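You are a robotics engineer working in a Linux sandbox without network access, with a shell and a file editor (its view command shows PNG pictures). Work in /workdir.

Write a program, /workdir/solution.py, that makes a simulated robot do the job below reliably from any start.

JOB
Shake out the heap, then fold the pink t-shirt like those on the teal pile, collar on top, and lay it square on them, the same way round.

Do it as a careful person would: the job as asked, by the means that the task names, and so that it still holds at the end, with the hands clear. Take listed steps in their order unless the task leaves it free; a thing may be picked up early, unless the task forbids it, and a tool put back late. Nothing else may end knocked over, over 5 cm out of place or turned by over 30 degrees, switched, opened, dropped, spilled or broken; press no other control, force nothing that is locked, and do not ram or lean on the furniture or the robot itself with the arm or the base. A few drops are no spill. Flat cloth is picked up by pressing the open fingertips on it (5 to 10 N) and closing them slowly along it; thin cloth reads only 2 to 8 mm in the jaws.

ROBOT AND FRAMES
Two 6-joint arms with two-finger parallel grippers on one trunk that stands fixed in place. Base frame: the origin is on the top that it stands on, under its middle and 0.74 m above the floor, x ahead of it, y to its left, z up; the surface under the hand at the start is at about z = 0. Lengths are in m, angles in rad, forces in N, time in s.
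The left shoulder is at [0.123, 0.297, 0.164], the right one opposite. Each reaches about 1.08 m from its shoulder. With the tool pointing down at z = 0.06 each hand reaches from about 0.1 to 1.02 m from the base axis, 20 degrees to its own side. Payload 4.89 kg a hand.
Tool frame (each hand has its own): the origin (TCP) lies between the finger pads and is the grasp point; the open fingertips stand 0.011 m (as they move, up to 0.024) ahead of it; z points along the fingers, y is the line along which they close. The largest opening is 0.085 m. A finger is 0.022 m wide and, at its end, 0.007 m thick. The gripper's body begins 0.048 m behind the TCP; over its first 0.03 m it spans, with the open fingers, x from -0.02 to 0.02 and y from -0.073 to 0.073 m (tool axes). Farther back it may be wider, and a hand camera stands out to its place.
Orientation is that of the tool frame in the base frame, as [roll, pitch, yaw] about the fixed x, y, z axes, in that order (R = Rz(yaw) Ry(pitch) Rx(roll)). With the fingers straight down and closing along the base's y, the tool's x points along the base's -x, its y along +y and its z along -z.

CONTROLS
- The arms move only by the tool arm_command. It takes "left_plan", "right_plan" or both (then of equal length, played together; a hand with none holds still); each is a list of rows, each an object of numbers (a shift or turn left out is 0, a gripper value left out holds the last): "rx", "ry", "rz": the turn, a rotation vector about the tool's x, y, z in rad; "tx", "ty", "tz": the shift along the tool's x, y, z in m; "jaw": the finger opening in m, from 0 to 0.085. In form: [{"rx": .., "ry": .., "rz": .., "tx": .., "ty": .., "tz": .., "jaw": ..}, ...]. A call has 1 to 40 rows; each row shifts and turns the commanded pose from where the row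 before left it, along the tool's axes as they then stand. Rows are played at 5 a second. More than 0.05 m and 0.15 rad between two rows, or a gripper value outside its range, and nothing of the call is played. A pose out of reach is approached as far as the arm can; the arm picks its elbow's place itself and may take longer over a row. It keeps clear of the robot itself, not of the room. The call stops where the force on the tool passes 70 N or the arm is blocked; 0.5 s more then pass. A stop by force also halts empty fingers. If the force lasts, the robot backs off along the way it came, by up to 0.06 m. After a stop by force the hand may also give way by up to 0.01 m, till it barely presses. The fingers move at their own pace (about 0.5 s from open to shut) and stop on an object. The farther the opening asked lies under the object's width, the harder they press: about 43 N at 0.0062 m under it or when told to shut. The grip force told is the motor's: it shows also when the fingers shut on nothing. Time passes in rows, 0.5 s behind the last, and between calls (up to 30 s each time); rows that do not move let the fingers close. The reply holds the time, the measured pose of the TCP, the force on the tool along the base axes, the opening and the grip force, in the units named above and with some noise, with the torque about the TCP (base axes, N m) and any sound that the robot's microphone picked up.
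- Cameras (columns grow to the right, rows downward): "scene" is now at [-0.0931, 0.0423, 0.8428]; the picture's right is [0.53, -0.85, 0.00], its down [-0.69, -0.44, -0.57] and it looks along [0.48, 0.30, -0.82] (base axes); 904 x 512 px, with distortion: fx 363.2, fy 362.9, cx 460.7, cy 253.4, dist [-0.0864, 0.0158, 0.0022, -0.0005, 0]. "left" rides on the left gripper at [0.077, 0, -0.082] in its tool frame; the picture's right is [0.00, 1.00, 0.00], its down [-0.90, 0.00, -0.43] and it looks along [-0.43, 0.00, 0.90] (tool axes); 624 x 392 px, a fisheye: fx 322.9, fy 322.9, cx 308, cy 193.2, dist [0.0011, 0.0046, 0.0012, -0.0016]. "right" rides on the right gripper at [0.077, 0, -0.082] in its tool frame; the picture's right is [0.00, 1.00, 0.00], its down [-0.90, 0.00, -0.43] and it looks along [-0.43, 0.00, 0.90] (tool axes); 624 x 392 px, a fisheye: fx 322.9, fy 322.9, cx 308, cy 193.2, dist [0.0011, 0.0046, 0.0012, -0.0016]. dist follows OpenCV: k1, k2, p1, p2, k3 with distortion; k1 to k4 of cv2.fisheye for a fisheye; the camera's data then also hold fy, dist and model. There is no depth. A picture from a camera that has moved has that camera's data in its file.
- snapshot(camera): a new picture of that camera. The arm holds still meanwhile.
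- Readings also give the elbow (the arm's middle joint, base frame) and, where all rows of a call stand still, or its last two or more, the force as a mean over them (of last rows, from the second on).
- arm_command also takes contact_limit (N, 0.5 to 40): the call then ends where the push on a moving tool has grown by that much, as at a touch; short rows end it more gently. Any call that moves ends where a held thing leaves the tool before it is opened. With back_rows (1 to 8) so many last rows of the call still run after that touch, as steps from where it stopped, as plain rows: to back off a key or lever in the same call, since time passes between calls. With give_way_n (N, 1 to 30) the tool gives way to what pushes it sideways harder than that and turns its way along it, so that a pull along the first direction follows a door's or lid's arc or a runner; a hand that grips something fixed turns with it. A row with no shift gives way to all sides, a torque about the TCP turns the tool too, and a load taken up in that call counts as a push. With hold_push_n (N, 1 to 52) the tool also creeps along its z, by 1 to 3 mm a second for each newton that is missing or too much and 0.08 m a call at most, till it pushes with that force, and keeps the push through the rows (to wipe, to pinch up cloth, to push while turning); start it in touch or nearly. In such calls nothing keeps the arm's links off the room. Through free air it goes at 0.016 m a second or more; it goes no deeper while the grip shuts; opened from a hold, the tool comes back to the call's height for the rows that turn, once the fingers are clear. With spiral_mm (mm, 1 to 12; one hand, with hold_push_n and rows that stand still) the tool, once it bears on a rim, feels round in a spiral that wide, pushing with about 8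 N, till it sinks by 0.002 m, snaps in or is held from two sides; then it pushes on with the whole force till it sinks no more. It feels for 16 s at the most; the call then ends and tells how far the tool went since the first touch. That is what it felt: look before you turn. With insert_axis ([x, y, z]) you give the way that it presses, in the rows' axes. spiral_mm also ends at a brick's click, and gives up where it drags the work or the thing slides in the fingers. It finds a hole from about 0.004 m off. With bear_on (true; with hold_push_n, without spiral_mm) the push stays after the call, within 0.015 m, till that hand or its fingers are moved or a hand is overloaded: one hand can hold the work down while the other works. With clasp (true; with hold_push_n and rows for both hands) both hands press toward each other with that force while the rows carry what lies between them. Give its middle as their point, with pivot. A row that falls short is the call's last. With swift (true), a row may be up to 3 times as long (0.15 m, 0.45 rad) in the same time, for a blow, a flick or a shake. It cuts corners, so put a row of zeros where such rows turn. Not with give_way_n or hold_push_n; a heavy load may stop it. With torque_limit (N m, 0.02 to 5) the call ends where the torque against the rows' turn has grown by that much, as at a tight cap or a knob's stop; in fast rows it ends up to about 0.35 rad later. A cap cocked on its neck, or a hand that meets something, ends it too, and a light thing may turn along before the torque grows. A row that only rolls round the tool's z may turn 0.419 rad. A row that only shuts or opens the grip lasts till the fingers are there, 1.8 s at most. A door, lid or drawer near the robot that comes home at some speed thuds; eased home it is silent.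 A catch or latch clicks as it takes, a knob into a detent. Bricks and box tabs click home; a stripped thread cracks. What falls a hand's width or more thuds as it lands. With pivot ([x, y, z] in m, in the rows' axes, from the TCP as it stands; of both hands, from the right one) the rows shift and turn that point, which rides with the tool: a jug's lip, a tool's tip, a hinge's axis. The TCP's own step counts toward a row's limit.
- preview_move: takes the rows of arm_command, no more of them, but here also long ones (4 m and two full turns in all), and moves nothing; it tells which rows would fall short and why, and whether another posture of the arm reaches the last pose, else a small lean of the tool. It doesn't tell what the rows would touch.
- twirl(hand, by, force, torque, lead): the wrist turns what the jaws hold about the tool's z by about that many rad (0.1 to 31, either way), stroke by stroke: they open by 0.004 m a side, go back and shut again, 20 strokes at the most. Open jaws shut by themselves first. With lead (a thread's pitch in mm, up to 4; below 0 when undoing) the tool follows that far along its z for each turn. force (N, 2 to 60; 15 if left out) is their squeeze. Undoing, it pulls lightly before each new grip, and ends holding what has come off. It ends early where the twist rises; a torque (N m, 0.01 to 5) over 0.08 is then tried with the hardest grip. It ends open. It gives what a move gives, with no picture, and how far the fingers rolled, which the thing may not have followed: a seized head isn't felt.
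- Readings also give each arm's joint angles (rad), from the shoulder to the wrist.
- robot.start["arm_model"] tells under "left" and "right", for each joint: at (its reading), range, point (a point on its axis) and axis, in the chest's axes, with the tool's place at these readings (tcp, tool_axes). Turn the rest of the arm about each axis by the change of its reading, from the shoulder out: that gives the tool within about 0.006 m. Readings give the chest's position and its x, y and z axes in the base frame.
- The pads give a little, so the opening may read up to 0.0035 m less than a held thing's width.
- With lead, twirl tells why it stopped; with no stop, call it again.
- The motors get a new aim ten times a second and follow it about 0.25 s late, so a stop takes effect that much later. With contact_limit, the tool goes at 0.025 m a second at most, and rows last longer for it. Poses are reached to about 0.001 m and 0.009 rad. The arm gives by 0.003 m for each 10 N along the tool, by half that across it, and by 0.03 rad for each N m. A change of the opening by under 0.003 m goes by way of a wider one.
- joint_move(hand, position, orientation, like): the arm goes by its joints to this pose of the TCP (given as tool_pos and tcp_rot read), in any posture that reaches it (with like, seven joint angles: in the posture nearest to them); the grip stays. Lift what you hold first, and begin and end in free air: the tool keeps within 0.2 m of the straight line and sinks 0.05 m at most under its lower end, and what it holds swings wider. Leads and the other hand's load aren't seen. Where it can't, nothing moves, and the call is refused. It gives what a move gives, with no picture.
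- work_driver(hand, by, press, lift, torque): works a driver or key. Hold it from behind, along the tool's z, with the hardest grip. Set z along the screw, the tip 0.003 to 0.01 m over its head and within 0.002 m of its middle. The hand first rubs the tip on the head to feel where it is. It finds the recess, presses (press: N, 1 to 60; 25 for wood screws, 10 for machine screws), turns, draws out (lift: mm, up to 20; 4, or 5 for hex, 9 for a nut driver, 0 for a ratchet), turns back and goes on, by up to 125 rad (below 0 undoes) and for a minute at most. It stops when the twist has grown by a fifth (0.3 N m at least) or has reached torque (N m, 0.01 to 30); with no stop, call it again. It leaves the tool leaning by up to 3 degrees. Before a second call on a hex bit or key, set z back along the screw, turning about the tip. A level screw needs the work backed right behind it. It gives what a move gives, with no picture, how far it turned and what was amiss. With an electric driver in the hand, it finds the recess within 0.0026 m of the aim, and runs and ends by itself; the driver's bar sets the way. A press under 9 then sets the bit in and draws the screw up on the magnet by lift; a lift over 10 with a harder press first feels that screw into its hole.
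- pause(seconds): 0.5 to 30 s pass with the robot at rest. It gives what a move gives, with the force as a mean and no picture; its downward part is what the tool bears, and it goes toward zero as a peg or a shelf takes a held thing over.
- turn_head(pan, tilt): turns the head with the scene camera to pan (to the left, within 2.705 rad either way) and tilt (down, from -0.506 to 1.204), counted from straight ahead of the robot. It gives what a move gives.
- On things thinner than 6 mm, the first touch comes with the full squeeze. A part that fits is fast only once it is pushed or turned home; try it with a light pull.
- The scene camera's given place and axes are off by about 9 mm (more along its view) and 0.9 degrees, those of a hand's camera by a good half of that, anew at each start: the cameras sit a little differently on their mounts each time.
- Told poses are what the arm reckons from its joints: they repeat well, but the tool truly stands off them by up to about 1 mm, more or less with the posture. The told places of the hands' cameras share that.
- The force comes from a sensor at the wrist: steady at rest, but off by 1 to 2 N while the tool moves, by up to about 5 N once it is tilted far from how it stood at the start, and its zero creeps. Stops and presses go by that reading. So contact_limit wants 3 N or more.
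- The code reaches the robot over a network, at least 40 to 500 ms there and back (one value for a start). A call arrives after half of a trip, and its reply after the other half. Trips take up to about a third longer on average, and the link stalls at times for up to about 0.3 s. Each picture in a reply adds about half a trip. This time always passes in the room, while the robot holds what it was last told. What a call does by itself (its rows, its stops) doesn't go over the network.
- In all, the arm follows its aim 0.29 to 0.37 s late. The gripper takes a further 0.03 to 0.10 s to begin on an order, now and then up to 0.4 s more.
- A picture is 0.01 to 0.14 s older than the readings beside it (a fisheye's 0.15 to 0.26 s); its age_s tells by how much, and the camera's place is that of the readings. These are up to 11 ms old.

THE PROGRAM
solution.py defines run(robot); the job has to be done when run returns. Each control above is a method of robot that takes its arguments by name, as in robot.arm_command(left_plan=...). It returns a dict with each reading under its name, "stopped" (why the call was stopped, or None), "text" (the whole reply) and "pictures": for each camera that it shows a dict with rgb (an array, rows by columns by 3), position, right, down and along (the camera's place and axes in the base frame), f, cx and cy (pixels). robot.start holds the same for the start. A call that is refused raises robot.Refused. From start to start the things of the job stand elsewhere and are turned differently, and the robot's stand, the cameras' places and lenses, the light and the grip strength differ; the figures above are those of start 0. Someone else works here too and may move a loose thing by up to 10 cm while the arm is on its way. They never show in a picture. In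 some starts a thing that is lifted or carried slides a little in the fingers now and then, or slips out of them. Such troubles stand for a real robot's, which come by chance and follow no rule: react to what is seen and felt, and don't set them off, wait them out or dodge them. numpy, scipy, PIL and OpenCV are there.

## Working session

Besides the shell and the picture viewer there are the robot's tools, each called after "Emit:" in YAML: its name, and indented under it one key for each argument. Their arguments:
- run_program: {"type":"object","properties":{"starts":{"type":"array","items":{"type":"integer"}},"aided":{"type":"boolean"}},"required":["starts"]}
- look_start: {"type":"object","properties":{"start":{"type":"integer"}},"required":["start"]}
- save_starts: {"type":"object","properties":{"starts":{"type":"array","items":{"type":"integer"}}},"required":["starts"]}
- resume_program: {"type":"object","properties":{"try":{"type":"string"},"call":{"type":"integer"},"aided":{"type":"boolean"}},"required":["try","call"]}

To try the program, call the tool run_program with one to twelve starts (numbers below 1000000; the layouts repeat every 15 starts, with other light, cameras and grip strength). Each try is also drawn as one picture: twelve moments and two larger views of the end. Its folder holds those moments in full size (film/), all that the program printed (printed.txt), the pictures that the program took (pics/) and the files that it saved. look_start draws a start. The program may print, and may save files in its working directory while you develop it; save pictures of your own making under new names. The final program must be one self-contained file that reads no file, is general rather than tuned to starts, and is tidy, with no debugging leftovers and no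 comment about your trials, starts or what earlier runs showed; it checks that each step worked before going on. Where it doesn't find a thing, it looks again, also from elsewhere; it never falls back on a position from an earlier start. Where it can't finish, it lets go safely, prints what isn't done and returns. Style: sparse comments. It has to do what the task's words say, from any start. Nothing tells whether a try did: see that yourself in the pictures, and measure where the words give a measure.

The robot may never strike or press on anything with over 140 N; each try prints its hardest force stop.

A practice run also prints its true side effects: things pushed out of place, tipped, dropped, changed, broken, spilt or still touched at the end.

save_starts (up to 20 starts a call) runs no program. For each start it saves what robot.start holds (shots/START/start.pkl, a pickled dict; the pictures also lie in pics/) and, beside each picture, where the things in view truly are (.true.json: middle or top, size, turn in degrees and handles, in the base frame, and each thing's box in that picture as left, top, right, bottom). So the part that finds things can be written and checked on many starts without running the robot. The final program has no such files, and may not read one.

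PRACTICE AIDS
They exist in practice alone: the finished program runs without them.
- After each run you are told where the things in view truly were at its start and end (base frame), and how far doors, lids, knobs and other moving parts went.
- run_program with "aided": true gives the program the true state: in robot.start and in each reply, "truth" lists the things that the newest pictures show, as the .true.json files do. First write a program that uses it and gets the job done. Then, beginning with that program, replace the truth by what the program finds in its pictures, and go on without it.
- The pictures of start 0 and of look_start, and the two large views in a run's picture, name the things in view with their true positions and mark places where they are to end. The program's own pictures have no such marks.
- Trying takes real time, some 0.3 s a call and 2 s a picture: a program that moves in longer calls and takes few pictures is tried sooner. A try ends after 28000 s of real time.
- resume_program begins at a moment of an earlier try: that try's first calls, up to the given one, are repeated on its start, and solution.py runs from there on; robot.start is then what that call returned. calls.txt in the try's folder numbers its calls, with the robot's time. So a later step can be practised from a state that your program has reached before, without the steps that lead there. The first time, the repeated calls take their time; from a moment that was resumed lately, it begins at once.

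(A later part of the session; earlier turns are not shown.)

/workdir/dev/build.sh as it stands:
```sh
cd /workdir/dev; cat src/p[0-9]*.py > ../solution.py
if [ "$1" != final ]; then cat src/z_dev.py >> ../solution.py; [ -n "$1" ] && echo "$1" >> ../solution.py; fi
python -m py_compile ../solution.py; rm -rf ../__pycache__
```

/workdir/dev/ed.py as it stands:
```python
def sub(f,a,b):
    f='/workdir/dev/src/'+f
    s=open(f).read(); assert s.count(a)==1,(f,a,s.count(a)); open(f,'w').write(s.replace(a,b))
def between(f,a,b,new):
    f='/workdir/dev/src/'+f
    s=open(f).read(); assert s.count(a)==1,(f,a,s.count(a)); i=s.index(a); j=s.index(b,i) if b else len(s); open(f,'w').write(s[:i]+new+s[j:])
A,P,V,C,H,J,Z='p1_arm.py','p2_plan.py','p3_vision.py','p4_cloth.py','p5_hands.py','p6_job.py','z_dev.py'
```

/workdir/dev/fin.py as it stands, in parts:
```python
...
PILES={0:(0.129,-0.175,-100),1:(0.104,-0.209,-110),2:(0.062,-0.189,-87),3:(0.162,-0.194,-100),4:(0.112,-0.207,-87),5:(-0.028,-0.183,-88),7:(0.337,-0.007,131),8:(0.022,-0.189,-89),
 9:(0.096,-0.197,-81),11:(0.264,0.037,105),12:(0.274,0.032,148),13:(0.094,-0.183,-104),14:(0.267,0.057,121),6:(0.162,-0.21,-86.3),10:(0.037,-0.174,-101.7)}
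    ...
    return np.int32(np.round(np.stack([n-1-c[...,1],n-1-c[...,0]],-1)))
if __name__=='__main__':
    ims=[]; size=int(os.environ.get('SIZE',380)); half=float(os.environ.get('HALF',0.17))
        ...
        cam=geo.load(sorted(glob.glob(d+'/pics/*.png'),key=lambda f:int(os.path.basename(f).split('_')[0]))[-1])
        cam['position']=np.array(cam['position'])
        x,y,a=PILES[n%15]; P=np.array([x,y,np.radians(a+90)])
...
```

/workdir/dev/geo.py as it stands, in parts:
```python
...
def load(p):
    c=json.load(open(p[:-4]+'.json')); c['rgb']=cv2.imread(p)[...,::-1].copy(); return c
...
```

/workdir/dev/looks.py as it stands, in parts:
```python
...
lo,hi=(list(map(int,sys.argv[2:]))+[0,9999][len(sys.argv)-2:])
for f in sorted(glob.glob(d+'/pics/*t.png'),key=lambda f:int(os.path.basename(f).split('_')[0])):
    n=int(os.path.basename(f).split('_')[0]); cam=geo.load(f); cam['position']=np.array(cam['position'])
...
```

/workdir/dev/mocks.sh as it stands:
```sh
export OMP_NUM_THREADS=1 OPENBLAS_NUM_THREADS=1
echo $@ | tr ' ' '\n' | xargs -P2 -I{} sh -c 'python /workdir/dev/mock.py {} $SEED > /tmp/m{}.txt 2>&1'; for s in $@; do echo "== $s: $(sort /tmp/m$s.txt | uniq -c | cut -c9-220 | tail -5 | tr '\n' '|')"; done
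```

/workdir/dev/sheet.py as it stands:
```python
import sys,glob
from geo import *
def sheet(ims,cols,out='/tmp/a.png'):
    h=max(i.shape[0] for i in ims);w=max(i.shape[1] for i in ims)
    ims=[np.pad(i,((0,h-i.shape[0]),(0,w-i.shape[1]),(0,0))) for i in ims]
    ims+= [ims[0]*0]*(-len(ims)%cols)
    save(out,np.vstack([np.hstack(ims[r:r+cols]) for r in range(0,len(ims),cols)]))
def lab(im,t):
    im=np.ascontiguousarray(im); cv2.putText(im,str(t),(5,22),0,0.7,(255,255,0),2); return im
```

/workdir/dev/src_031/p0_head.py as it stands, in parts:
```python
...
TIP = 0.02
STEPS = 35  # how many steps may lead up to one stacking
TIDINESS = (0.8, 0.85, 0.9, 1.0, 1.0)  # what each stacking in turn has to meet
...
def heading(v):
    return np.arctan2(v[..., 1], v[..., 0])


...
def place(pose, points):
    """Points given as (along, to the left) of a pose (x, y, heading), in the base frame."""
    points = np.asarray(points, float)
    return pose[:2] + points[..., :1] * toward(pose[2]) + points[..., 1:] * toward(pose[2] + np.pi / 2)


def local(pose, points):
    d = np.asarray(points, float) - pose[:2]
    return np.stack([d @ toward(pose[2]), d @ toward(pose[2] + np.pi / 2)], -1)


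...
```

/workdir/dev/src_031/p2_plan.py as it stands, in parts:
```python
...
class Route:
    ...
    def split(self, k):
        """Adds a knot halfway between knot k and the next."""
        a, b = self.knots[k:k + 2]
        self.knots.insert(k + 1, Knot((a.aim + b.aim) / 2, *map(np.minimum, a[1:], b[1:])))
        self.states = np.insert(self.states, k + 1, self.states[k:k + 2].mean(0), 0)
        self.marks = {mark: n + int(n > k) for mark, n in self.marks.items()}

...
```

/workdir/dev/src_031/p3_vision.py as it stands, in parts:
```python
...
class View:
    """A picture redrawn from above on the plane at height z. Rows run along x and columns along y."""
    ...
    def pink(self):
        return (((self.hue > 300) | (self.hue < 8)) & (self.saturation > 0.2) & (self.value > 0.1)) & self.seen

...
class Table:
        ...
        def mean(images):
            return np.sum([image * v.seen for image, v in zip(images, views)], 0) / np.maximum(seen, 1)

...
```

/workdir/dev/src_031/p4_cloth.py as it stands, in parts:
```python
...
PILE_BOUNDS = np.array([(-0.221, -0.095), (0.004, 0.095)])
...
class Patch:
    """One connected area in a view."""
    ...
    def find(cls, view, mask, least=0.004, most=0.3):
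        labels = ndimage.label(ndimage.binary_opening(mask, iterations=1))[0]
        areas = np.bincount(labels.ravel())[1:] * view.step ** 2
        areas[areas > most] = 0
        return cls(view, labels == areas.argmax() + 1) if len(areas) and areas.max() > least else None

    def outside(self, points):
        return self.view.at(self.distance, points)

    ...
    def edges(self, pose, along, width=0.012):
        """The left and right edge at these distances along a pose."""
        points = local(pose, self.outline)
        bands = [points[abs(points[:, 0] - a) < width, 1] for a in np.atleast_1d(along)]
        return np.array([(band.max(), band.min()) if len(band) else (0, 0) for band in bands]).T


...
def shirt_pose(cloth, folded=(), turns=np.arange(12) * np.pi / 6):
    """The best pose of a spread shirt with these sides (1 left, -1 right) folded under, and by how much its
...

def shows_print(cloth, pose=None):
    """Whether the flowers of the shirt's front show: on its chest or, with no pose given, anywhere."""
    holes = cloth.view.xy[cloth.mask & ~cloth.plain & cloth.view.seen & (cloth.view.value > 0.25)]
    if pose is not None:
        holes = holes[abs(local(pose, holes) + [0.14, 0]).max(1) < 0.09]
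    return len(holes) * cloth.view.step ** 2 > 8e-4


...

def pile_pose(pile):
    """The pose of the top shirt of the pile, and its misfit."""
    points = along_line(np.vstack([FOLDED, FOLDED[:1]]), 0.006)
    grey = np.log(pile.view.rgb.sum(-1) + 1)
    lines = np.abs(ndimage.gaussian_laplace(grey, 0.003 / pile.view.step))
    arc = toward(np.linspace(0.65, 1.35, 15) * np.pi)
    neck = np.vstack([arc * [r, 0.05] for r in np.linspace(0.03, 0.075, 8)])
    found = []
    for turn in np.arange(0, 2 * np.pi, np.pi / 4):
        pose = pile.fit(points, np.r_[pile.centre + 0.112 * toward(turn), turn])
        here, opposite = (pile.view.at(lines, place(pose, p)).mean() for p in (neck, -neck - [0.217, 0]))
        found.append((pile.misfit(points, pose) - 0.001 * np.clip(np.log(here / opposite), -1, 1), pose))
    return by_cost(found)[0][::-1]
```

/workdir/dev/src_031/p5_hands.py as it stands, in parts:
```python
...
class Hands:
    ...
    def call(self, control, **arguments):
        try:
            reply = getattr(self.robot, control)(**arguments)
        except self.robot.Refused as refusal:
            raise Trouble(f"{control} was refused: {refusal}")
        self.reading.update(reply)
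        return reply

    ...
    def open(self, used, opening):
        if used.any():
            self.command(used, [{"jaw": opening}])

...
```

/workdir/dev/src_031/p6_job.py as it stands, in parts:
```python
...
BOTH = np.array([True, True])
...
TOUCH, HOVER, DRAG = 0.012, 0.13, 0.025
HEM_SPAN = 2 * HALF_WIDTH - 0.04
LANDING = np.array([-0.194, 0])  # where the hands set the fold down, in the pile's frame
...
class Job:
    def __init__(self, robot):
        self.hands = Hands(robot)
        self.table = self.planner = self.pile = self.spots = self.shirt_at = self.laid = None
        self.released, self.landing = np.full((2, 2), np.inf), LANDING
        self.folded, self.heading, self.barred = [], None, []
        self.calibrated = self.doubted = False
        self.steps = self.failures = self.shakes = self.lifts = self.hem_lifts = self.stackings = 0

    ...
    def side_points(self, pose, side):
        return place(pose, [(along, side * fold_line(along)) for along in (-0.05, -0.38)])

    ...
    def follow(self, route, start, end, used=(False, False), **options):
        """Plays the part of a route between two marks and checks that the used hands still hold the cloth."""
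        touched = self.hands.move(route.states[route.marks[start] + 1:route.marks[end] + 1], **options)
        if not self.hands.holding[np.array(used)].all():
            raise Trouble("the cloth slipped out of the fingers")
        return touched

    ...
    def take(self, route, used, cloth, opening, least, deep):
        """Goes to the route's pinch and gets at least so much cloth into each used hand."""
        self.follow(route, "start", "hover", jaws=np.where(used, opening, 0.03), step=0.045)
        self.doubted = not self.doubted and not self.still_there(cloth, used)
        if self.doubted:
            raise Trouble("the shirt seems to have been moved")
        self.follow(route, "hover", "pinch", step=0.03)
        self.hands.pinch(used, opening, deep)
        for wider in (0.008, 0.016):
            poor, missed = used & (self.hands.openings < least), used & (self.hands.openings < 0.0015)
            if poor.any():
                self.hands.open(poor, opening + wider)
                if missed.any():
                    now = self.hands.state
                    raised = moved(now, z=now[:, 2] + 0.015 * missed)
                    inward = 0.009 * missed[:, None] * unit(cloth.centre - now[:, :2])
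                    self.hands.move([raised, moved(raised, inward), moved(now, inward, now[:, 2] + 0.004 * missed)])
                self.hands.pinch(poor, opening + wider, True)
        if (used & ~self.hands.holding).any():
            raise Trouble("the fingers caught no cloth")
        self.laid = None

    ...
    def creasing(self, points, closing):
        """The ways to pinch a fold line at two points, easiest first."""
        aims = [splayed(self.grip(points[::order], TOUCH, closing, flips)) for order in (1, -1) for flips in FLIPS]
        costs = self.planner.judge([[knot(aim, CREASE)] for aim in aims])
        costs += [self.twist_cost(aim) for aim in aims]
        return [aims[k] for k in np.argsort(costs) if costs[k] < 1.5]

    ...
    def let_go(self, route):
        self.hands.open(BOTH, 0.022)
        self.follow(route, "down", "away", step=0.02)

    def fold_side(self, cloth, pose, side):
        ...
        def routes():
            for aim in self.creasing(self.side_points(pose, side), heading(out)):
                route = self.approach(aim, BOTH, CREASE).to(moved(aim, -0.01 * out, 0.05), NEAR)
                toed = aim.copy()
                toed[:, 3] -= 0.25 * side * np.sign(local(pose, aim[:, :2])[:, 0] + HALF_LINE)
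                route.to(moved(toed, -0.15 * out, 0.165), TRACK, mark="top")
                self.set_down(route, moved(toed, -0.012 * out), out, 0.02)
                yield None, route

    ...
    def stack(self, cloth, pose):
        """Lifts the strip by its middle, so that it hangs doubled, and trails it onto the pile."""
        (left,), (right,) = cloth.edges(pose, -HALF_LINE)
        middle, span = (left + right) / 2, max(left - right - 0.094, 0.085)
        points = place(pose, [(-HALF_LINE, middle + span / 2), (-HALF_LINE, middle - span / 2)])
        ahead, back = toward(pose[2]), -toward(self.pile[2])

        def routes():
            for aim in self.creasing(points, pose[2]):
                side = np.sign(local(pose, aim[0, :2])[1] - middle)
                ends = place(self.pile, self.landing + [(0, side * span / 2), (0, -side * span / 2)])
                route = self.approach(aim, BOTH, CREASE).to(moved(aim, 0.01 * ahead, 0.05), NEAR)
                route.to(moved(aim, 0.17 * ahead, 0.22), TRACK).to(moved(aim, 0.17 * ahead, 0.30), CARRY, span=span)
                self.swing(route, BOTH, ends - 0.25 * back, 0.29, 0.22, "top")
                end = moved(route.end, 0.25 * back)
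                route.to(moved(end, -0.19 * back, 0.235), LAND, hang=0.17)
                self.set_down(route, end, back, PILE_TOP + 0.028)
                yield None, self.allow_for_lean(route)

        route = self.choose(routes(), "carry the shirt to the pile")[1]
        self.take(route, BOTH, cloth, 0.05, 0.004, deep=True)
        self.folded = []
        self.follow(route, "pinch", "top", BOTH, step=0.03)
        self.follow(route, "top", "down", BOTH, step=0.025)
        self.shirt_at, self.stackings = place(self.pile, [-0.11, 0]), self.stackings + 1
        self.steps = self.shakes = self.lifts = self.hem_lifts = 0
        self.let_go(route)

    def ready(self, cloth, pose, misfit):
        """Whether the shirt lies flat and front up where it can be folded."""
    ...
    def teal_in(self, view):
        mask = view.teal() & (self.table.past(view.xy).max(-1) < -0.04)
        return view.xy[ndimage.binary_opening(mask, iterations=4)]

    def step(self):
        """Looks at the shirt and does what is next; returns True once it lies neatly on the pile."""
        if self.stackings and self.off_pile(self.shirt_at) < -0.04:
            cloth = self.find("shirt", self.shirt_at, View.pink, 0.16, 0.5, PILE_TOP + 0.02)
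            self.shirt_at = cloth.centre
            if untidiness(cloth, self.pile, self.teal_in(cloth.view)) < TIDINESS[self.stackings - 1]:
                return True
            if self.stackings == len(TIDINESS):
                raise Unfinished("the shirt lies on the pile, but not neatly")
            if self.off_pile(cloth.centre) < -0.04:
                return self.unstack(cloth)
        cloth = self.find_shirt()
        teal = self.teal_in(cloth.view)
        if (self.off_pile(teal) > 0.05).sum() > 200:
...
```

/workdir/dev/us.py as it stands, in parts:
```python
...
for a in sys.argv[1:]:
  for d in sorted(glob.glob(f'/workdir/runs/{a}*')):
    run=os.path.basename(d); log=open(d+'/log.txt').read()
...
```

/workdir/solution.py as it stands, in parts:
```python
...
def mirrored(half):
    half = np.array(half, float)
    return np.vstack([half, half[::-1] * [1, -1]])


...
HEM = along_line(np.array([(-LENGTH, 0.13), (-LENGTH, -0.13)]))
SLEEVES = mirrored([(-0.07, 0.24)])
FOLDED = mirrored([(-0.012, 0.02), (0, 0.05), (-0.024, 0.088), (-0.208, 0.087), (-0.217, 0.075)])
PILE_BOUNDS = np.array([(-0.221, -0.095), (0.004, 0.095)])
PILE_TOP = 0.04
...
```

View /tmp/a.png

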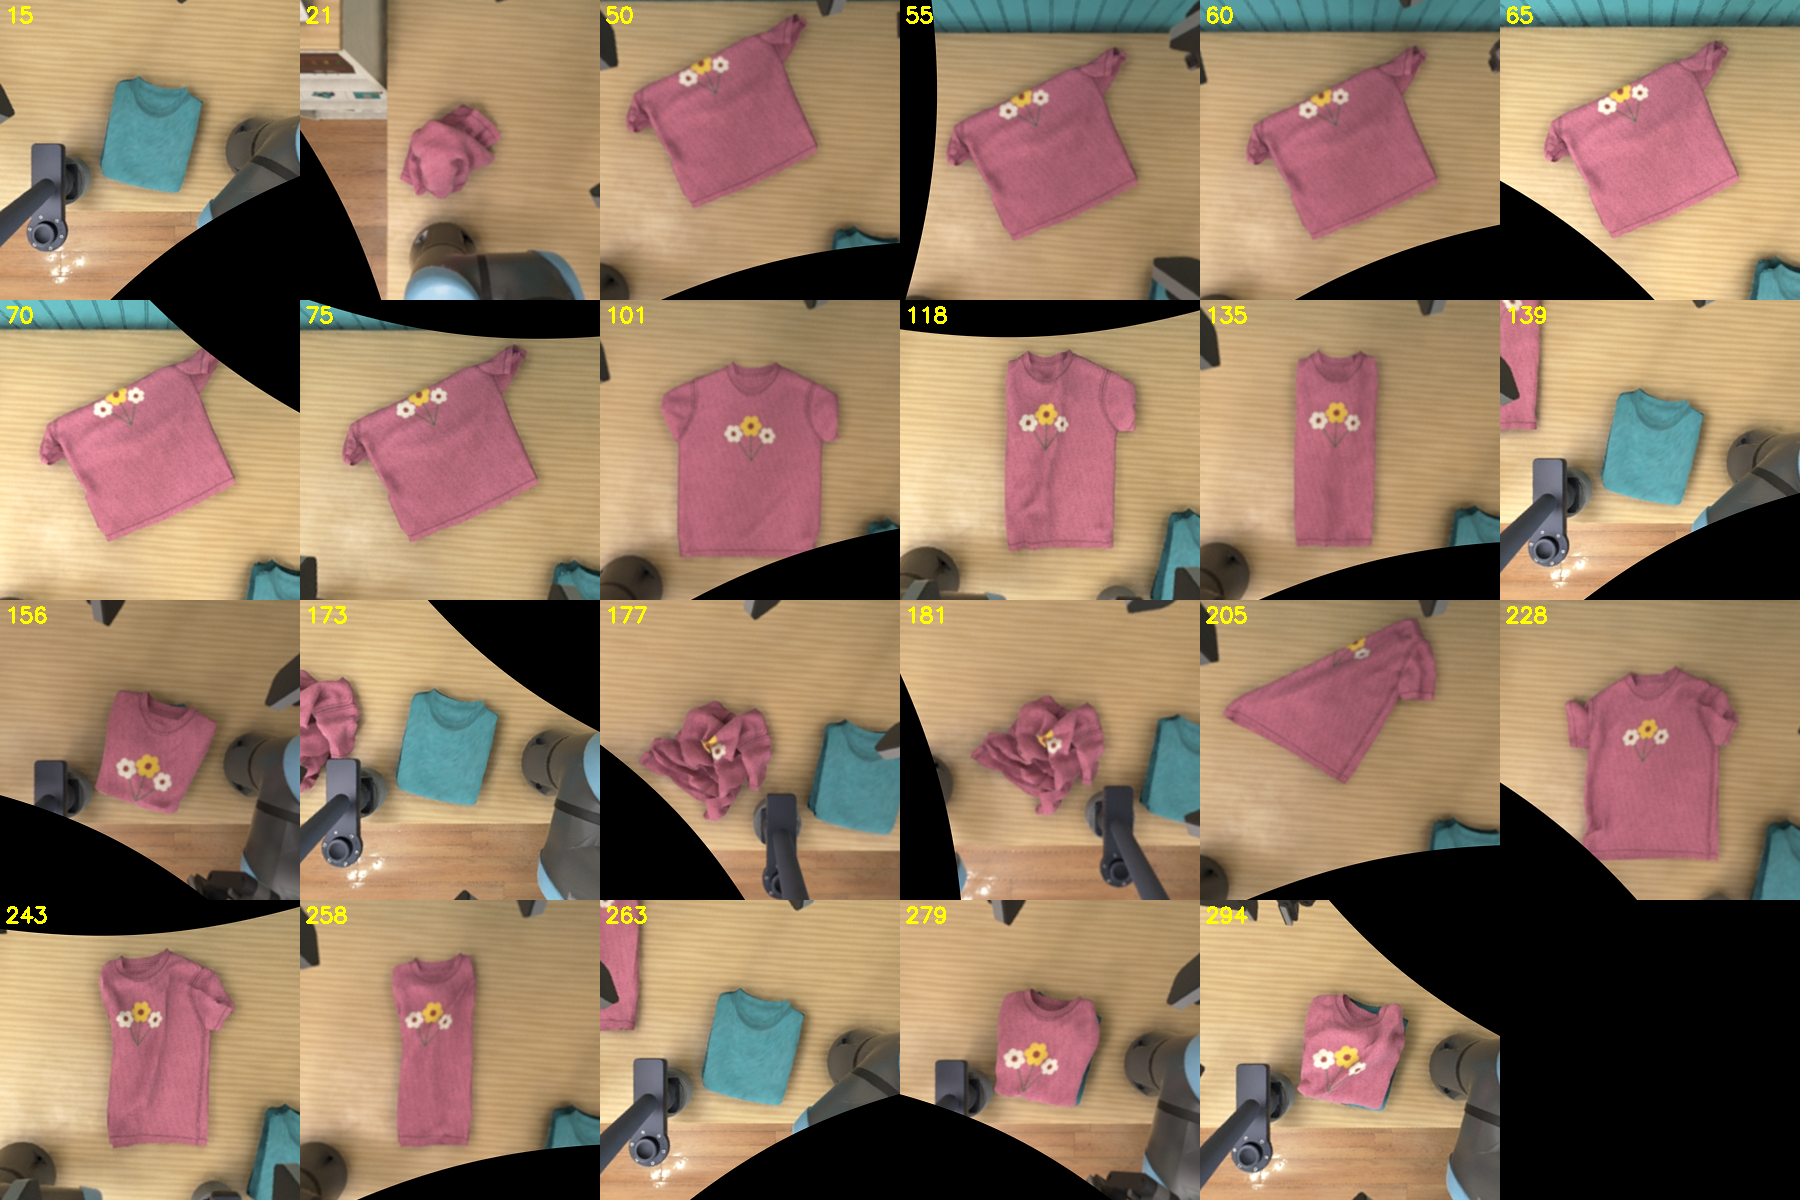

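```bash
cd /workdir/dev; cat > packets.py <<'EOF'
"""Every look at a packet on the pile, from the raw pictures of runs."""
from fin import *
def packets(prefixes):
    for a in prefixes:
      for d in sorted(glob.glob(f'/workdir/runs/{a}*')):
        n=int(d.split('start')[1]); x,y,t=PILES[n%15]; P=np.array([x,y,np.radians(t+90)]); P[:2]=place(P,[0.108,0])
        last=None
        for f in sorted(glob.glob(d+'/pics/*t.png'),key=lambda f:int(os.path.basename(f).split('_')[0])):
            k=int(os.path.basename(f).split('_')[0]); cam=json.load(open(f[:-4]+'.json'))
            if k==0 or cam['position'][2]<0.44 or cam['position'][2]>0.55 or np.hypot(cam['position'][0]-x,cam['position'][1]-y)>0.22: continue
            cam=geo.load(f); cam['position']=np.array(cam['position'])
            v=View(cam,[],[x,y],0.2,0.0015,z=0.06); c=Patch.find(v,v.pink())
            if c and np.linalg.norm(c.centre-[x,y])<0.04 and c.area<0.06: yield f'{os.path.basename(d)[:3]}/{n}:{k}',P,c,cam
if __name__=='__main__':
    rows=[]
    for name,P,c,cam in packets(sys.argv[1:]):
        v=c.view; q=local(P,v.xy)
        plain=ndimage.binary_erosion(c.plain,iterations=5)&(np.linalg.norm(q/[1.2,1],axis=-1)>0.072)&~((abs(q[...,1])<0.045)&(q[...,0]<-0.155))
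        g=np.log(v.rgb[...,0]+5)
        sm=lambda s:ndimage.gaussian_filter(g*plain,s/v.step)/np.maximum(ndimage.gaussian_filter(plain*1.0,s/v.step),1e-3)
        band=(sm(0.003)-sm(0.01))*plain
        holes=c.mask&~c.plain&(v.value>0.25)&(q[...,0]<-0.08); h=q[holes]-[0,local(P,c.centre)[1]]
        w,e=np.linalg.eigh(np.cov(h.T)); ang=np.degrees(np.arctan(e[0,1]/e[1,1]))
        r=np.sqrt(np.mean(band[plain]**2))
        im=np.clip(v.rgb,0,255).astype(np.uint8)[::-1,::-1]; b=np.clip(128+band*1200,0,255).astype(np.uint8)[::-1,::-1]
        rows.append((r,name,f'rms {r:.4f} p99 {np.percentile(abs(band[plain]),98):.3f} print area {holes.sum()*v.step**2*1e4:.1f} at {(h.mean(0)*1000).round()} sd {(np.sqrt(w)*1000).round(1)} ang {ang:.0f}',np.hstack([im[30:-30,30:-30],np.dstack([b]*3)[30:-30,30:-30]])))
    rows.sort(key=lambda r:-r[0])
    for r in rows: print(r[1],r[2])
    sheet([lab(r[3],r[1]) for r in rows[:24]],4)
EOF
python packets.py 029 031
```

```text
031/206:527 rms 0.0798 p99 0.266 print area 34.4 at [-147.    0.] sd [13.8 28.6] ang 1
031/214:171 rms 0.0612 p99 0.203 print area 35.3 at [-154.   10.] sd [13.7 26.9] ang -4
031/206:353 rms 0.0569 p99 0.144 print area 44.2 at [-162.   14.] sd [16.7 29. ] ang 4
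031/214:347 rms 0.0483 p99 0.172 print area 38.7 at [-152.   13.] sd [15.6 27.7] ang 4
031/211:765 rms 0.0420 p99 0.149 print area 36.0 at [-149.   16.] sd [14.8 27.1] ang 5
031/207:253 rms 0.0391 p99 0.111 print area 38.5 at [-152.    5.] sd [16.  26.9] ang -1
031/200:171 rms 0.0391 p99 0.108 print area 41.8 at [-164.    7.] sd [14.8 30.1] ang 0
031/208:294 rms 0.0387 p99 0.108 print area 36.2 at [-132.   15.] sd [13.4 27.2] ang -10
029/114:171 rms 0.0356 p99 0.090 print area 37.1 at [-151.    2.] sd [15.2 27.1] ang -0
031/206:156 rms 0.0335 p99 0.088 print area 44.9 at [-143.    8.] sd [17.  29.2] ang 6
031/206:685 rms 0.0328 p99 0.082 print area 43.3 at [-145.    5.] sd [16.9 28.3] ang 5
031/206:513 rms 0.0295 p99 0.080 print area 45.0 at [-151.    4.] sd [17.2 29. ] ang 1
029/110:404 rms 0.0288 p99 0.077 print area 33.9 at [-169.   -1.] sd [14.7 24.4] ang -5
031/213:331 rms 0.0285 p99 0.090 print area 38.3 at [-143.    9.] sd [15.5 27. ] ang -1
029/113:160 rms 0.0284 p99 0.072 print area 41.5 at [-150.    3.] sd [15.7 28.4] ang -5
031/212:153 rms 0.0283 p99 0.084 print area 36.2 at [-163.    4.] sd [13.7 28.2] ang -2
029/114:434 rms 0.0280 p99 0.074 print area 38.3 at [-154.    8.] sd [14.  27.6] ang -5
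031/213:159 rms 0.0280 p99 0.070 print area 39.6 at [-158.   10.] sd [15.3 28.4] ang 4
031/213:495 rms 0.0264 p99 0.074 print area 40.0 at [-151.    4.] sd [15.6 28.6] ang 7
029/115:165 rms 0.0257 p99 0.067 print area 39.1 at [-154.   10.] sd [14.6 28.9] ang 3
029/111:180 rms 0.0256 p99 0.083 print area 39.0 at [-161.    4.] sd [15.3 27.8] ang -6
029/108:164 rms 0.0249 p99 0.064 print area 43.2 at [-150.    6.] sd [16.6 29.1] ang 1
029/107:154 rms 0.0241 p99 0.073 print area 39.9 at [-144.    2.] sd [15.1 28.9] ang -1
031/204:160 rms 0.0240 p99 0.065 print area 39.7 at [-161.   10.] sd [14.2 28.7] ang -1
031/202:154 rms 0.0235 p99 0.065 print area 38.3 at [-132.    5.] sd [15.9 27.3] ang -1
029/110:155 rms 0.0232 p99 0.057 print area 37.3 at [-154.    0.] sd [14.6 26.6] ang -6
029/110:588 rms 0.0231 p99 0.051 print area 38.7 at [-146.    0.] sd [13.4 28.9] ang -0
031/211:159 rms 0.0231 p99 0.064 print area 38.9 at [-139.    4.] sd [14.7 28.5] ang 2
029/116:155 rms 0.0230 p99 0.061 print area 40.7 at [-135.    6.] sd [15.8 28.7] ang 2
029/112:168 rms 0.0226 p99 0.072 print area 40.2 at [-152.    3.] sd [15.5 29.2] ang 5
031/211:611 rms 0.0219 p99 0.058 print area 38.1 at [-144.   12.] sd [14.9 28.1] ang 2
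031/210:157 rms 0.0214 p99 0.059 print area 42.7 at [-151.    5.] sd [16.2 29.5] ang -4
029/112:572 rms 0.0213 p99 0.051 print area 40.1 at [-149.    6.] sd [15.6 28.5] ang 1
029/115:612 rms 0.0199 p99 0.048 print area 39.9 at [-137.    7.] sd [15.6 29. ] ang 4
029/115:424 rms 0.0199 p99 0.048 print area 38.5 at [-128.  -18.] sd [15.1 29.4] ang -1
031/211:444 rms 0.0198 p99 0.050 print area 37.4 at [-152.    3.] sd [14.6 28.1] ang -4
031/208:279 rms 0.0193 p99 0.056 print area 37.9 at [-134.   18.] sd [14.7 27.3] ang -8
029/119:156 rms 0.0188 p99 0.048 print area 36.1 at [-144.    3.] sd [14.6 27.1] ang 3
029/106:336 rms 0.0182 p99 0.049 print area 42.1 at [-145.    6.] sd [15.9 28.9] ang -0
031/209:155 rms 0.0178 p99 0.049 print area 40.1 at [-136.    3.] sd [15.5 28.8] ang 2
031/208:156 rms 0.0172 p99 0.045 print area 39.2 at [-151.    4.] sd [14.5 28.8] ang 5
029/118:155 rms 0.0163 p99 0.042 print area 39.6 at [-147.    4.] sd [14.7 28.9] ang -3
031/207:423 rms 0.0162 p99 0.040 print area 43.3 at [-144.   -4.] sd [15.2 29.7] ang -2
029/112:395 rms 0.0153 p99 0.037 print area 41.0 at [-147.    0.] sd [15.6 29.3] ang 5
029/106:498 rms 0.0152 p99 0.039 print area 38.6 at [-142.    5.] sd [14.5 27.9] ang -2
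029/106:160 rms 0.0128 p99 0.031 print area 39.1 at [-155.   10.] sd [14.  28.7] ang -4
```

View /tmp/a.png

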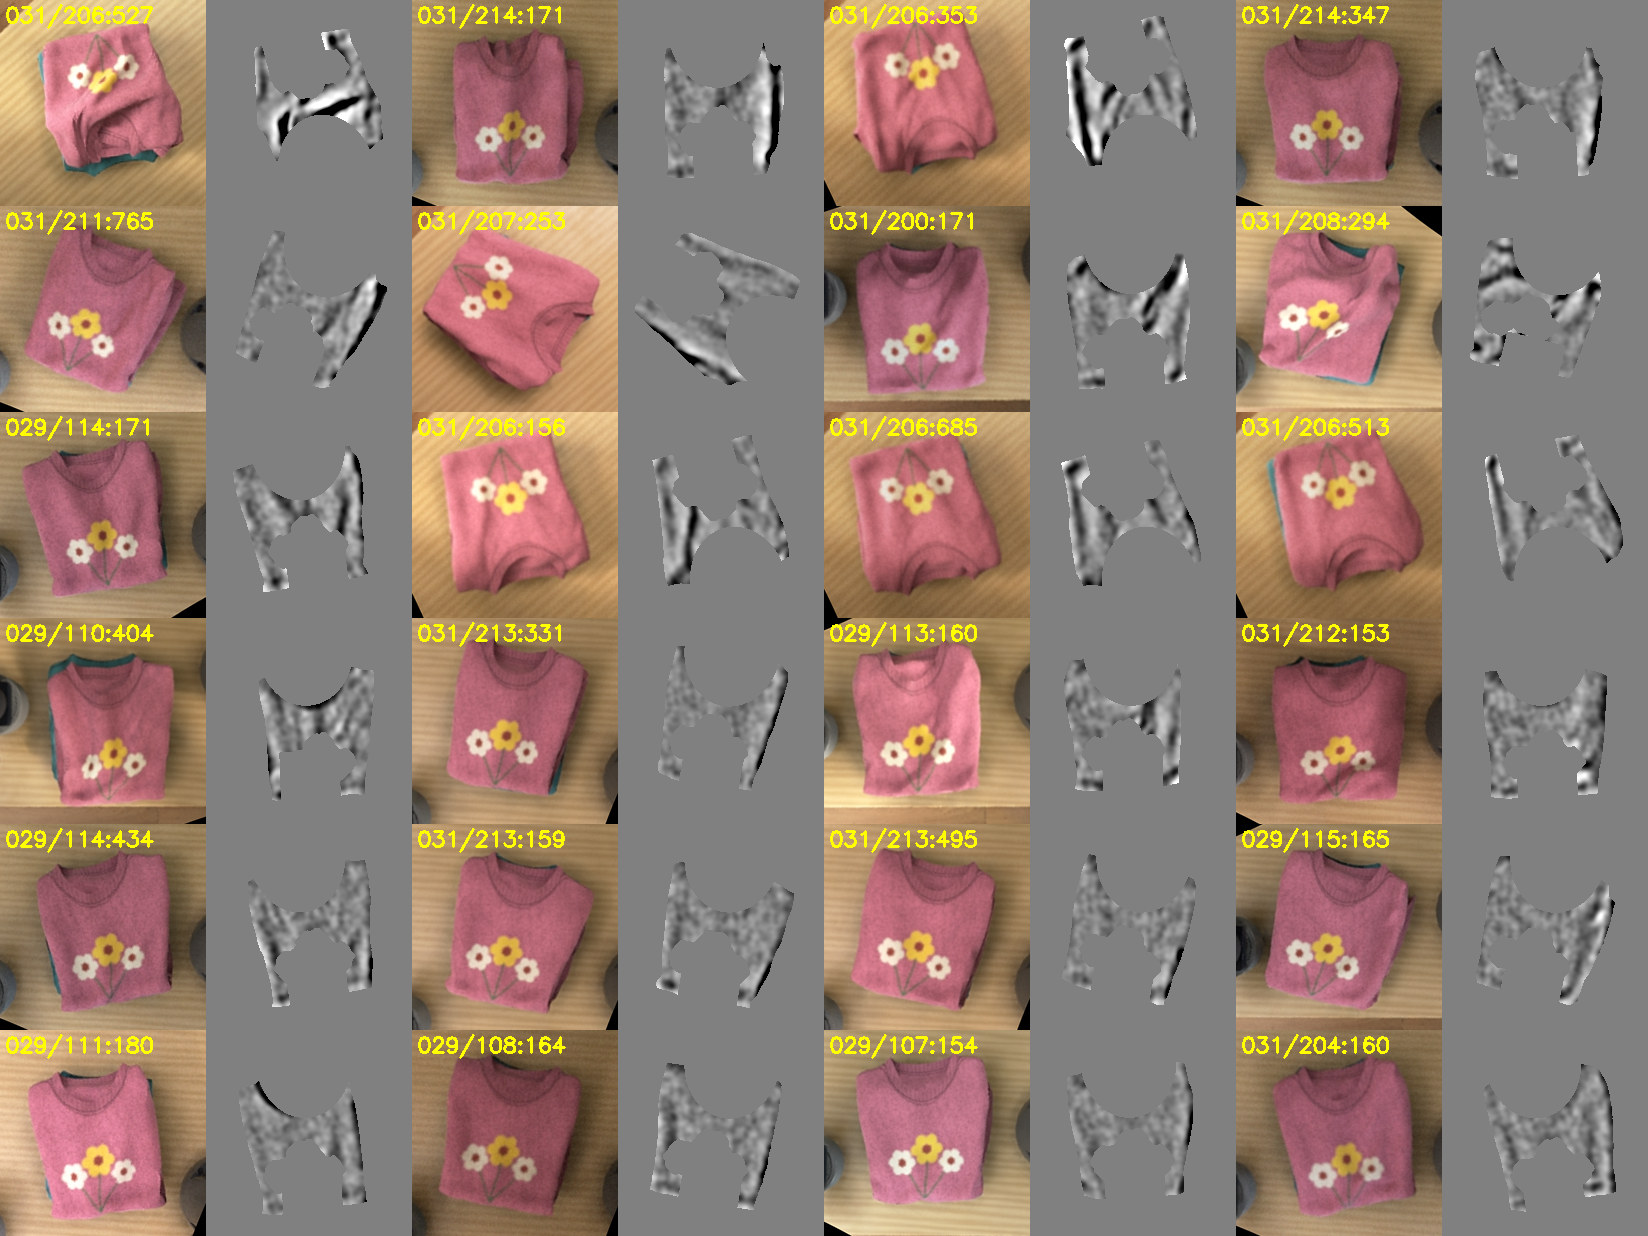

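```bash
cd /workdir/dev; for d in src_016 src_020 src_023 src_026 src_027 src_028; do echo == $d; grep -n "middle, span\|span = \|toed\[\|def fold_line" -A0 $d/p*.py | grep -v "stretch\|np.interp\|span_of(self" | cut -c1-190; grep -A2 "def fold_line" $d/p4*.py | tail -1; done; for r in ../runs/0{14,15,16,17,18,19,20,21,22,23,24,25,26,27,28}_*; do tail -1 $r/solution.py | grep VARIANTS | cut -c1-400; done | uniq; cat tstack.py | head -30
```

```text
== src_016
src_016/p2_plan.py:84:        off_span = (knots.span > 0)[:, None] * np.stack([np.linalg.norm(apart, axis=-1) - knots.span, apart[..., 2]], -1)
--
--
--
src_016/p6_job.py:493:            span = np.linalg.norm(np.diff(self.hands.state[:, :2], axis=0)) * used.all()
== src_020
src_020/p2_plan.py:107:        off_span = np.stack([np.linalg.norm(apart, axis=-1) - knots.span, apart[..., 2]], -1)
--
--
--
== src_023
src_023/p2_plan.py:108:        off_span = np.stack([np.linalg.norm(apart, axis=-1) - knots.span, apart[..., 2]], -1)
--
src_023/p4_cloth.py:94:def fold_line(along):
--
--
--
src_023/p6_job.py:563:        middle, span = (left + right) / 2, max(left - right - 2 * INSET, 0.085)
--
    return FOLD_LINE + TAPER * (along + 0.05) / 0.33
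== src_026
src_026/p2_plan.py:108:        off_span = np.stack([np.linalg.norm(apart, axis=-1) - knots.span, apart[..., 2]], -1)
--
src_026/p4_cloth.py:94:def fold_line(along):
--
--
--
src_026/p6_job.py:572:        middle, span = (left + right) / 2, max(left - right - 2 * INSET, 0.085)
--
    return FOLD_LINE + TAPER * (along + 0.05) / 0.33
== src_027
src_027/p2_plan.py:108:        off_span = np.stack([np.linalg.norm(apart, axis=-1) - knots.span, apart[..., 2]], -1)
--
src_027/p4_cloth.py:94:def fold_line(along):
--
--
--
src_027/p6_job.py:575:        middle, span = (left + right) / 2, max(left - right - 2 * INSET, 0.085)
--
    return FOLD_LINE + TAPER * (along + 0.05) / 0.33
== src_028
src_028/p2_plan.py:108:        off_span = np.stack([np.linalg.norm(apart, axis=-1) - knots.span, apart[..., 2]], -1)
--
src_028/p4_cloth.py:94:def fold_line(along):
--
--
--
src_028/p6_job.py:579:        middle, span = (left + right) / 2, max(left - right - 0.094, 0.085)
--
    return FOLD_LINE + TAPER * (along + 0.05) / 0.33
VARIANTS = {2: dict(INSET=0.03), 3: dict(INSET=0.045), 4: dict(INSET=0.055), 5: dict(INSET=0.045), 6: dict(INSET=0.03), 7: dict(INSET=0.045), 9: dict(INSET=0.055), 11: dict(INSET=0.045)}
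VARIANTS = {n + 15 * k: v for n in (31, 38, 44) for k, v in enumerate([{}, dict(PULL=0.03), dict(INSET=0.035), dict(FOLD_LINE=0.092, INSET=0.041)])}
VARIANTS = {n: dict(PACE=0.5 if n in (33, 35, 39, 40, 42, 43) else 1.0, FLIP_FIRST=n in (32, 37, 40, 42)) for n in range(30, 45)}
VARIANTS = {n + 15 * k: v for n in (45, 49, 57) for k, v in enumerate([dict(GRIPS=(-0.09, -0.34), FOLD_LINE=0.088), dict(GRIPS=(-0.12, -0.31), FOLD_LINE=0.089), dict(TOE=0.25, FOLD_LINE=0.084), dict(GRIPS=(-0.085, -0.335), TOE=0.25, FOLD_LINE=0.087)])}
class Got(Exception): pass
def _take(self,route,*a,**k): raise Got(route)
job=Job(robot); job.survey(); job.find_spots(); Job.take=_take
pile0=job.pile.copy(); out=[]; T=time.time()
for n in range(int(os.environ.get('N',5))):
    cost,spot=job.spots[min(n//2,len(job.spots)-1)]
    pose=spot+rng.normal(0,[0.012,0.012,0.04]); job.pile=pile0+rng.normal(0,[0.004,0.004,0.01])
    robot.cloth=place(pose,with_folds(FULL,[1,-1])); job.shirt_at=place(pose,[-0.2,0]); cloth=job.find_shirt()
    job.look(place(job.pile,[-0.11,0]),0.16,0.5,PILE_TOP,np.arange(-2,3)*np.pi/3)
    t=time.time()
    try: job.stack(cloth,pose)
    except Got as g:
        r=g.args[0]; st=r.states; lean=np.degrees(np.arccos(-tool_pose(st[r.marks['down']])[1][:,2,2]))
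        off=np.linalg.norm((st[r.marks['down']]-r.knots[r.marks['down']-r.marks['hover']].aim)[:,:3],axis=1).max()
        out.append(f'{np.degrees(wrap(pose[2]-job.pile[2])):4.0f} c{r.cost:.2f} s{r.strain*1000:.0f} l{lean[0]:.0f},{lean[1]:.0f} o{off*1000:.0f} {time.time()-t:.0f}s')
    except NoWay: out.append(f'{np.degrees(wrap(pose[2]-job.pile[2])):4.0f} NOWAY')
print(' |'.join(out))
```

```bash
cd /workdir/dev; cat > /tmp/e.py <<'EOF'
from ed import *
sub('p0_head.py','STEPS = 35','STEPS = 45')
between(C,'def shows_print','def pile_pose','''def flowers(cloth):
    """The points of the print on the shirt's front, as far as it shows."""
    return cloth.view.xy[cloth.mask & ~cloth.plain & cloth.view.seen & (cloth.view.value > 0.25)]


def on_chest(points, pose):
    points = local(pose, points)
    return points[abs(points + [0.14, 0]).max(1) < 0.09]


def shows_print(cloth, pose=None):
    """Whether the print shows: on the shirt's chest or, with no pose given, anywhere."""
    points = flowers(cloth) if pose is None else on_chest(flowers(cloth), pose)
    return len(points) * cloth.view.step ** 2 > 8e-4


def untidiness(cloth, pile, teal):
    """By how much the worst measure of the shirt on the pile misses, in units of what is allowed."""
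    if not shows_print(cloth, pile):
        return np.inf
    bounds = cloth.bounds(pile)
    sides = np.abs(cloth.edges(pile, np.linspace(bounds[0, 0] + 0.02, bounds[1, 0] - 0.04, 12), 0.008))
    corners = [(along, across) for along in (bounds[0, 0], bounds[1, 0] - 0.02) for across in bounds[:, 1]]
    edge_error, size_error = abs(bounds - PILE_BOUNDS).max(), abs(np.diff(bounds - PILE_BOUNDS, axis=0)).max()
    jutting, narrowing = (sides.max(1) - np.median(sides, 1)).max(), PILE_BOUNDS[1, 1] - sides.min()
    rounding, uncovered = cloth.outside(place(pile, corners)).max(), cloth.outside(teal).max(initial=0)
    lopsided = abs(np.median(on_chest(flowers(cloth), pile)[:, 1]) - local(pile, cloth.centre)[1])
    return max(edge_error / 0.022, size_error / 0.02, jutting / 0.015, narrowing / 0.025, rounding / 0.035,
               uncovered / 0.035, lopsided / 0.016)


''')
sub(J,'self.calibrated = self.doubted = False','self.calibrated = self.doubted = self.stacked = False')
sub(J,'''        self.follow(route, "hover", "pinch", step=0.03)
''','''        self.stacked = False
        self.follow(route, "hover", "pinch", step=0.03)
''')
sub(J,'''        self.steps = self.shakes = self.lifts = self.hem_lifts = 0
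        self.let_go(route)
''','''        self.steps = self.shakes = self.lifts = self.hem_lifts = 0
        self.let_go(route)
        self.stacked = True
''')
sub(J,'''            if untidiness(cloth, self.pile, self.teal_in(cloth.view)) < TIDINESS[self.stackings - 1]:''','''            if self.stacked and untidiness(cloth, self.pile, self.teal_in(cloth.view)) < TIDINESS[self.stackings - 1]:''')
sub(J,'''        self.follow(route, "pinch", "top", BOTH, step=0.03)
        self.follow(route, "top", "down", BOTH, step=0.025)''','''        self.follow(route, "pinch", "top", BOTH, step=0.03)
        self.hands.call("pause", seconds=2.0)
        self.follow(route, "top", "down", BOTH, step=0.025)''')
sub(J,'''            for aim in self.creasing(self.side_points(pose, side), heading(out)):''','''            for aim in self.creasing(self.side_points(pose, side) - TUCK * len(self.folded) * out, heading(out)):''')
sub(J,'''toed[:, 3] -= 0.25 * side''','''toed[:, 3] -= TOES[len(self.folded)] * side''')
sub(J,'''HEM_SPAN = 2''','''TUCK, TOES = 0.0, (0.25, 0.25)
HEM_SPAN = 2''')
EOF
python - < /tmp/e.py
cat > /tmp/t.py <<'EOF'
import sys; sys.path.insert(0,'/workdir/dev')
from packets import *
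for name,P,c,cam in packets(['029','031']):
    f=on_chest(flowers(c),P)[:,1]; y=local(P,c.centre)[1]
    print(name, round((np.median(f)-y)*1000), round((np.mean(f)-y)*1000), end=' | ')
print()
# flat shirts
for d in sorted(glob.glob('/workdir/runs/031*')):
    for f in sorted(glob.glob(d+'/pics/*t.png')):
        cam=json.load(open(f[:-4]+'.json'))
        if cam['position'][2]<0.55 or not 85<int(os.path.basename(f).split('_')[0])<115: continue
        cam=geo.load(f); cam['position']=np.array(cam['position']); v=View(cam,[],cam['position'],0.4,z=0.006); c=Patch.find(v,v.pink())
        if c and c.area>0.13:
            p,m=shirt_pose(c)
            if m<1: q=on_chest(flowers(c),p); print(os.path.basename(d),round(m,2),(q.mean(0)*1000).round(1),(np.median(q,0)*1000).round(1))
EOF
python /tmp/t.py
```

```text
029/106:160 10 10 | 029/106:336 6 6 | 029/106:498 4 5 | 029/107:154 2 2 | 029/108:164 5 6 | 029/110:155 0 0 | 029/110:404 -2 -1 | 029/110:588 0 0 | 029/111:180 4 4 | 029/112:168 2 3 | 029/112:395 -1 0 | 029/112:572 6 6 | 029/113:160 2 3 | 029/114:171 2 2 | 029/114:434 7 8 | 029/115:165 9 10 | 029/115:424 -19 -18 | 029/115:612 6 7 | 029/116:155 6 6 | 029/118:155 4 4 | 029/119:156 2 3 | 031/200:171 6 7 | 031/202:154 5 5 | 031/204:160 9 10 | 031/206:156 8 8 | 031/206:353 14 14 | 031/206:513 3 4 | 031/206:527 -1 0 | 031/206:685 5 5 | 031/207:253 5 5 | 031/207:423 -5 -4 | 031/208:156 3 4 | 031/208:279 17 18 | 031/208:294 12 15 | 031/209:155 3 3 | 031/210:157 5 5 | 031/211:159 3 4 | 031/211:444 2 3 | 031/211:611 11 12 | 031/211:765 16 16 | 031/212:153 4 4 | 031/213:159 10 10 | 031/213:331 8 9 | 031/213:495 3 4 | 031/214:171 9 10 | 031/214:347 13 13 | 
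031_start202 0.77 [-157.    2.] [-158.2    1.3]
031_start204 0.69 [-156.3    6.9] [-157.5    6.5]
031_start206 0.47 [-150.5    5.6] [-151.6    4.6]
031_start207 0.48 [-152.4    4.2] [-153.7    3.6]
031_start208 0.55 [-153.2    2.8] [-154.6    2. ]
031_start209 0.51 [-150.    12.6] [-151.1   11.9]
031_start210 0.65 [-152.4    7. ] [-153.5    6.1]
031_start211 0.55 [-151.5    6.6] [-152.3    6.4]
031_start211 0.54 [-151.6    6.6] [-152.1    5.2]
031_start212 0.45 [-155.2   -0.2] [-156.2   -0.7]
031_start213 0.64 [-155.     6.8] [-156.1    5.8]
031_start213 0.64 [-154.8    6.5] [-156.     5.3]
031_start214 0.58 [-154.5    6.1] [-155.6    5.3]
031_start214 0.58 [-154.5    6.2] [-155.6    5.2]
```

```bash
cd /workdir/dev; cat > /tmp/e.py <<'EOF'
from ed import *
sub(C,'''    lopsided = abs(np.median(on_chest(flowers(cloth), pile)[:, 1]) - local(pile, cloth.centre)[1])''','''    lopsided = abs(on_chest(flowers(cloth), pile)[:, 1].mean() - PRINT[1] - local(pile, cloth.centre)[1])''')
sub(C,'lopsided / 0.016','lopsided / 0.015')
sub(C,'points[abs(points + [0.14, 0]).max(1) < 0.09]','points[abs(points - PRINT).max(1) < 0.09]')
sub(C,'''SLEEVES = mirrored([(-0.07, 0.24)])
''','''SLEEVES = mirrored([(-0.07, 0.24)])
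PRINT = np.array([-0.148, 0.005])
''')
EOF
python - < /tmp/e.py; FACE=0 STEPS=12 sh mocks.sh 1 7
sh build.sh "STEPS = 12; TIDINESS = (99,); VARIANTS = {n: dict(LANDING=np.array([-0.194, y]), **[dict(TOES=(0.35, 0.5), TUCK=0.0), dict(TOES=(0.25, 0.25), TUCK=0.0)][k]) for n, y, k in [(121, -0.005, 0), (136, -0.012, 1), (151, -0.02, 0), (166, -0.03, 1), (129, -0.015, 1), (144, -0.03, 0), (125, 0.03, 1), (131, 0, 0), (132, 0, 0), (124, 0, 0), (146, 0, 1), (147, 0, 1)]}"; tail -2 ../solution.py | cut -c1-200
```

```text
== 1: 1 cpu 16 lifts 0|The shirt lies folded on the pile.|
== 7: 7 cpu 15 lifts 0|The shirt lies folded on the pile.|
    return job, k
STEPS = 12; TIDINESS = (99,); VARIANTS = {n: dict(LANDING=np.array([-0.194, y]), **[dict(TOES=(0.35, 0.5), TUCK=0.0), dict(TOES=(0.25, 0.25), TUCK=0.0)][k]) for n, y, k in [(121, -0.005, 0), (136, -0.
```

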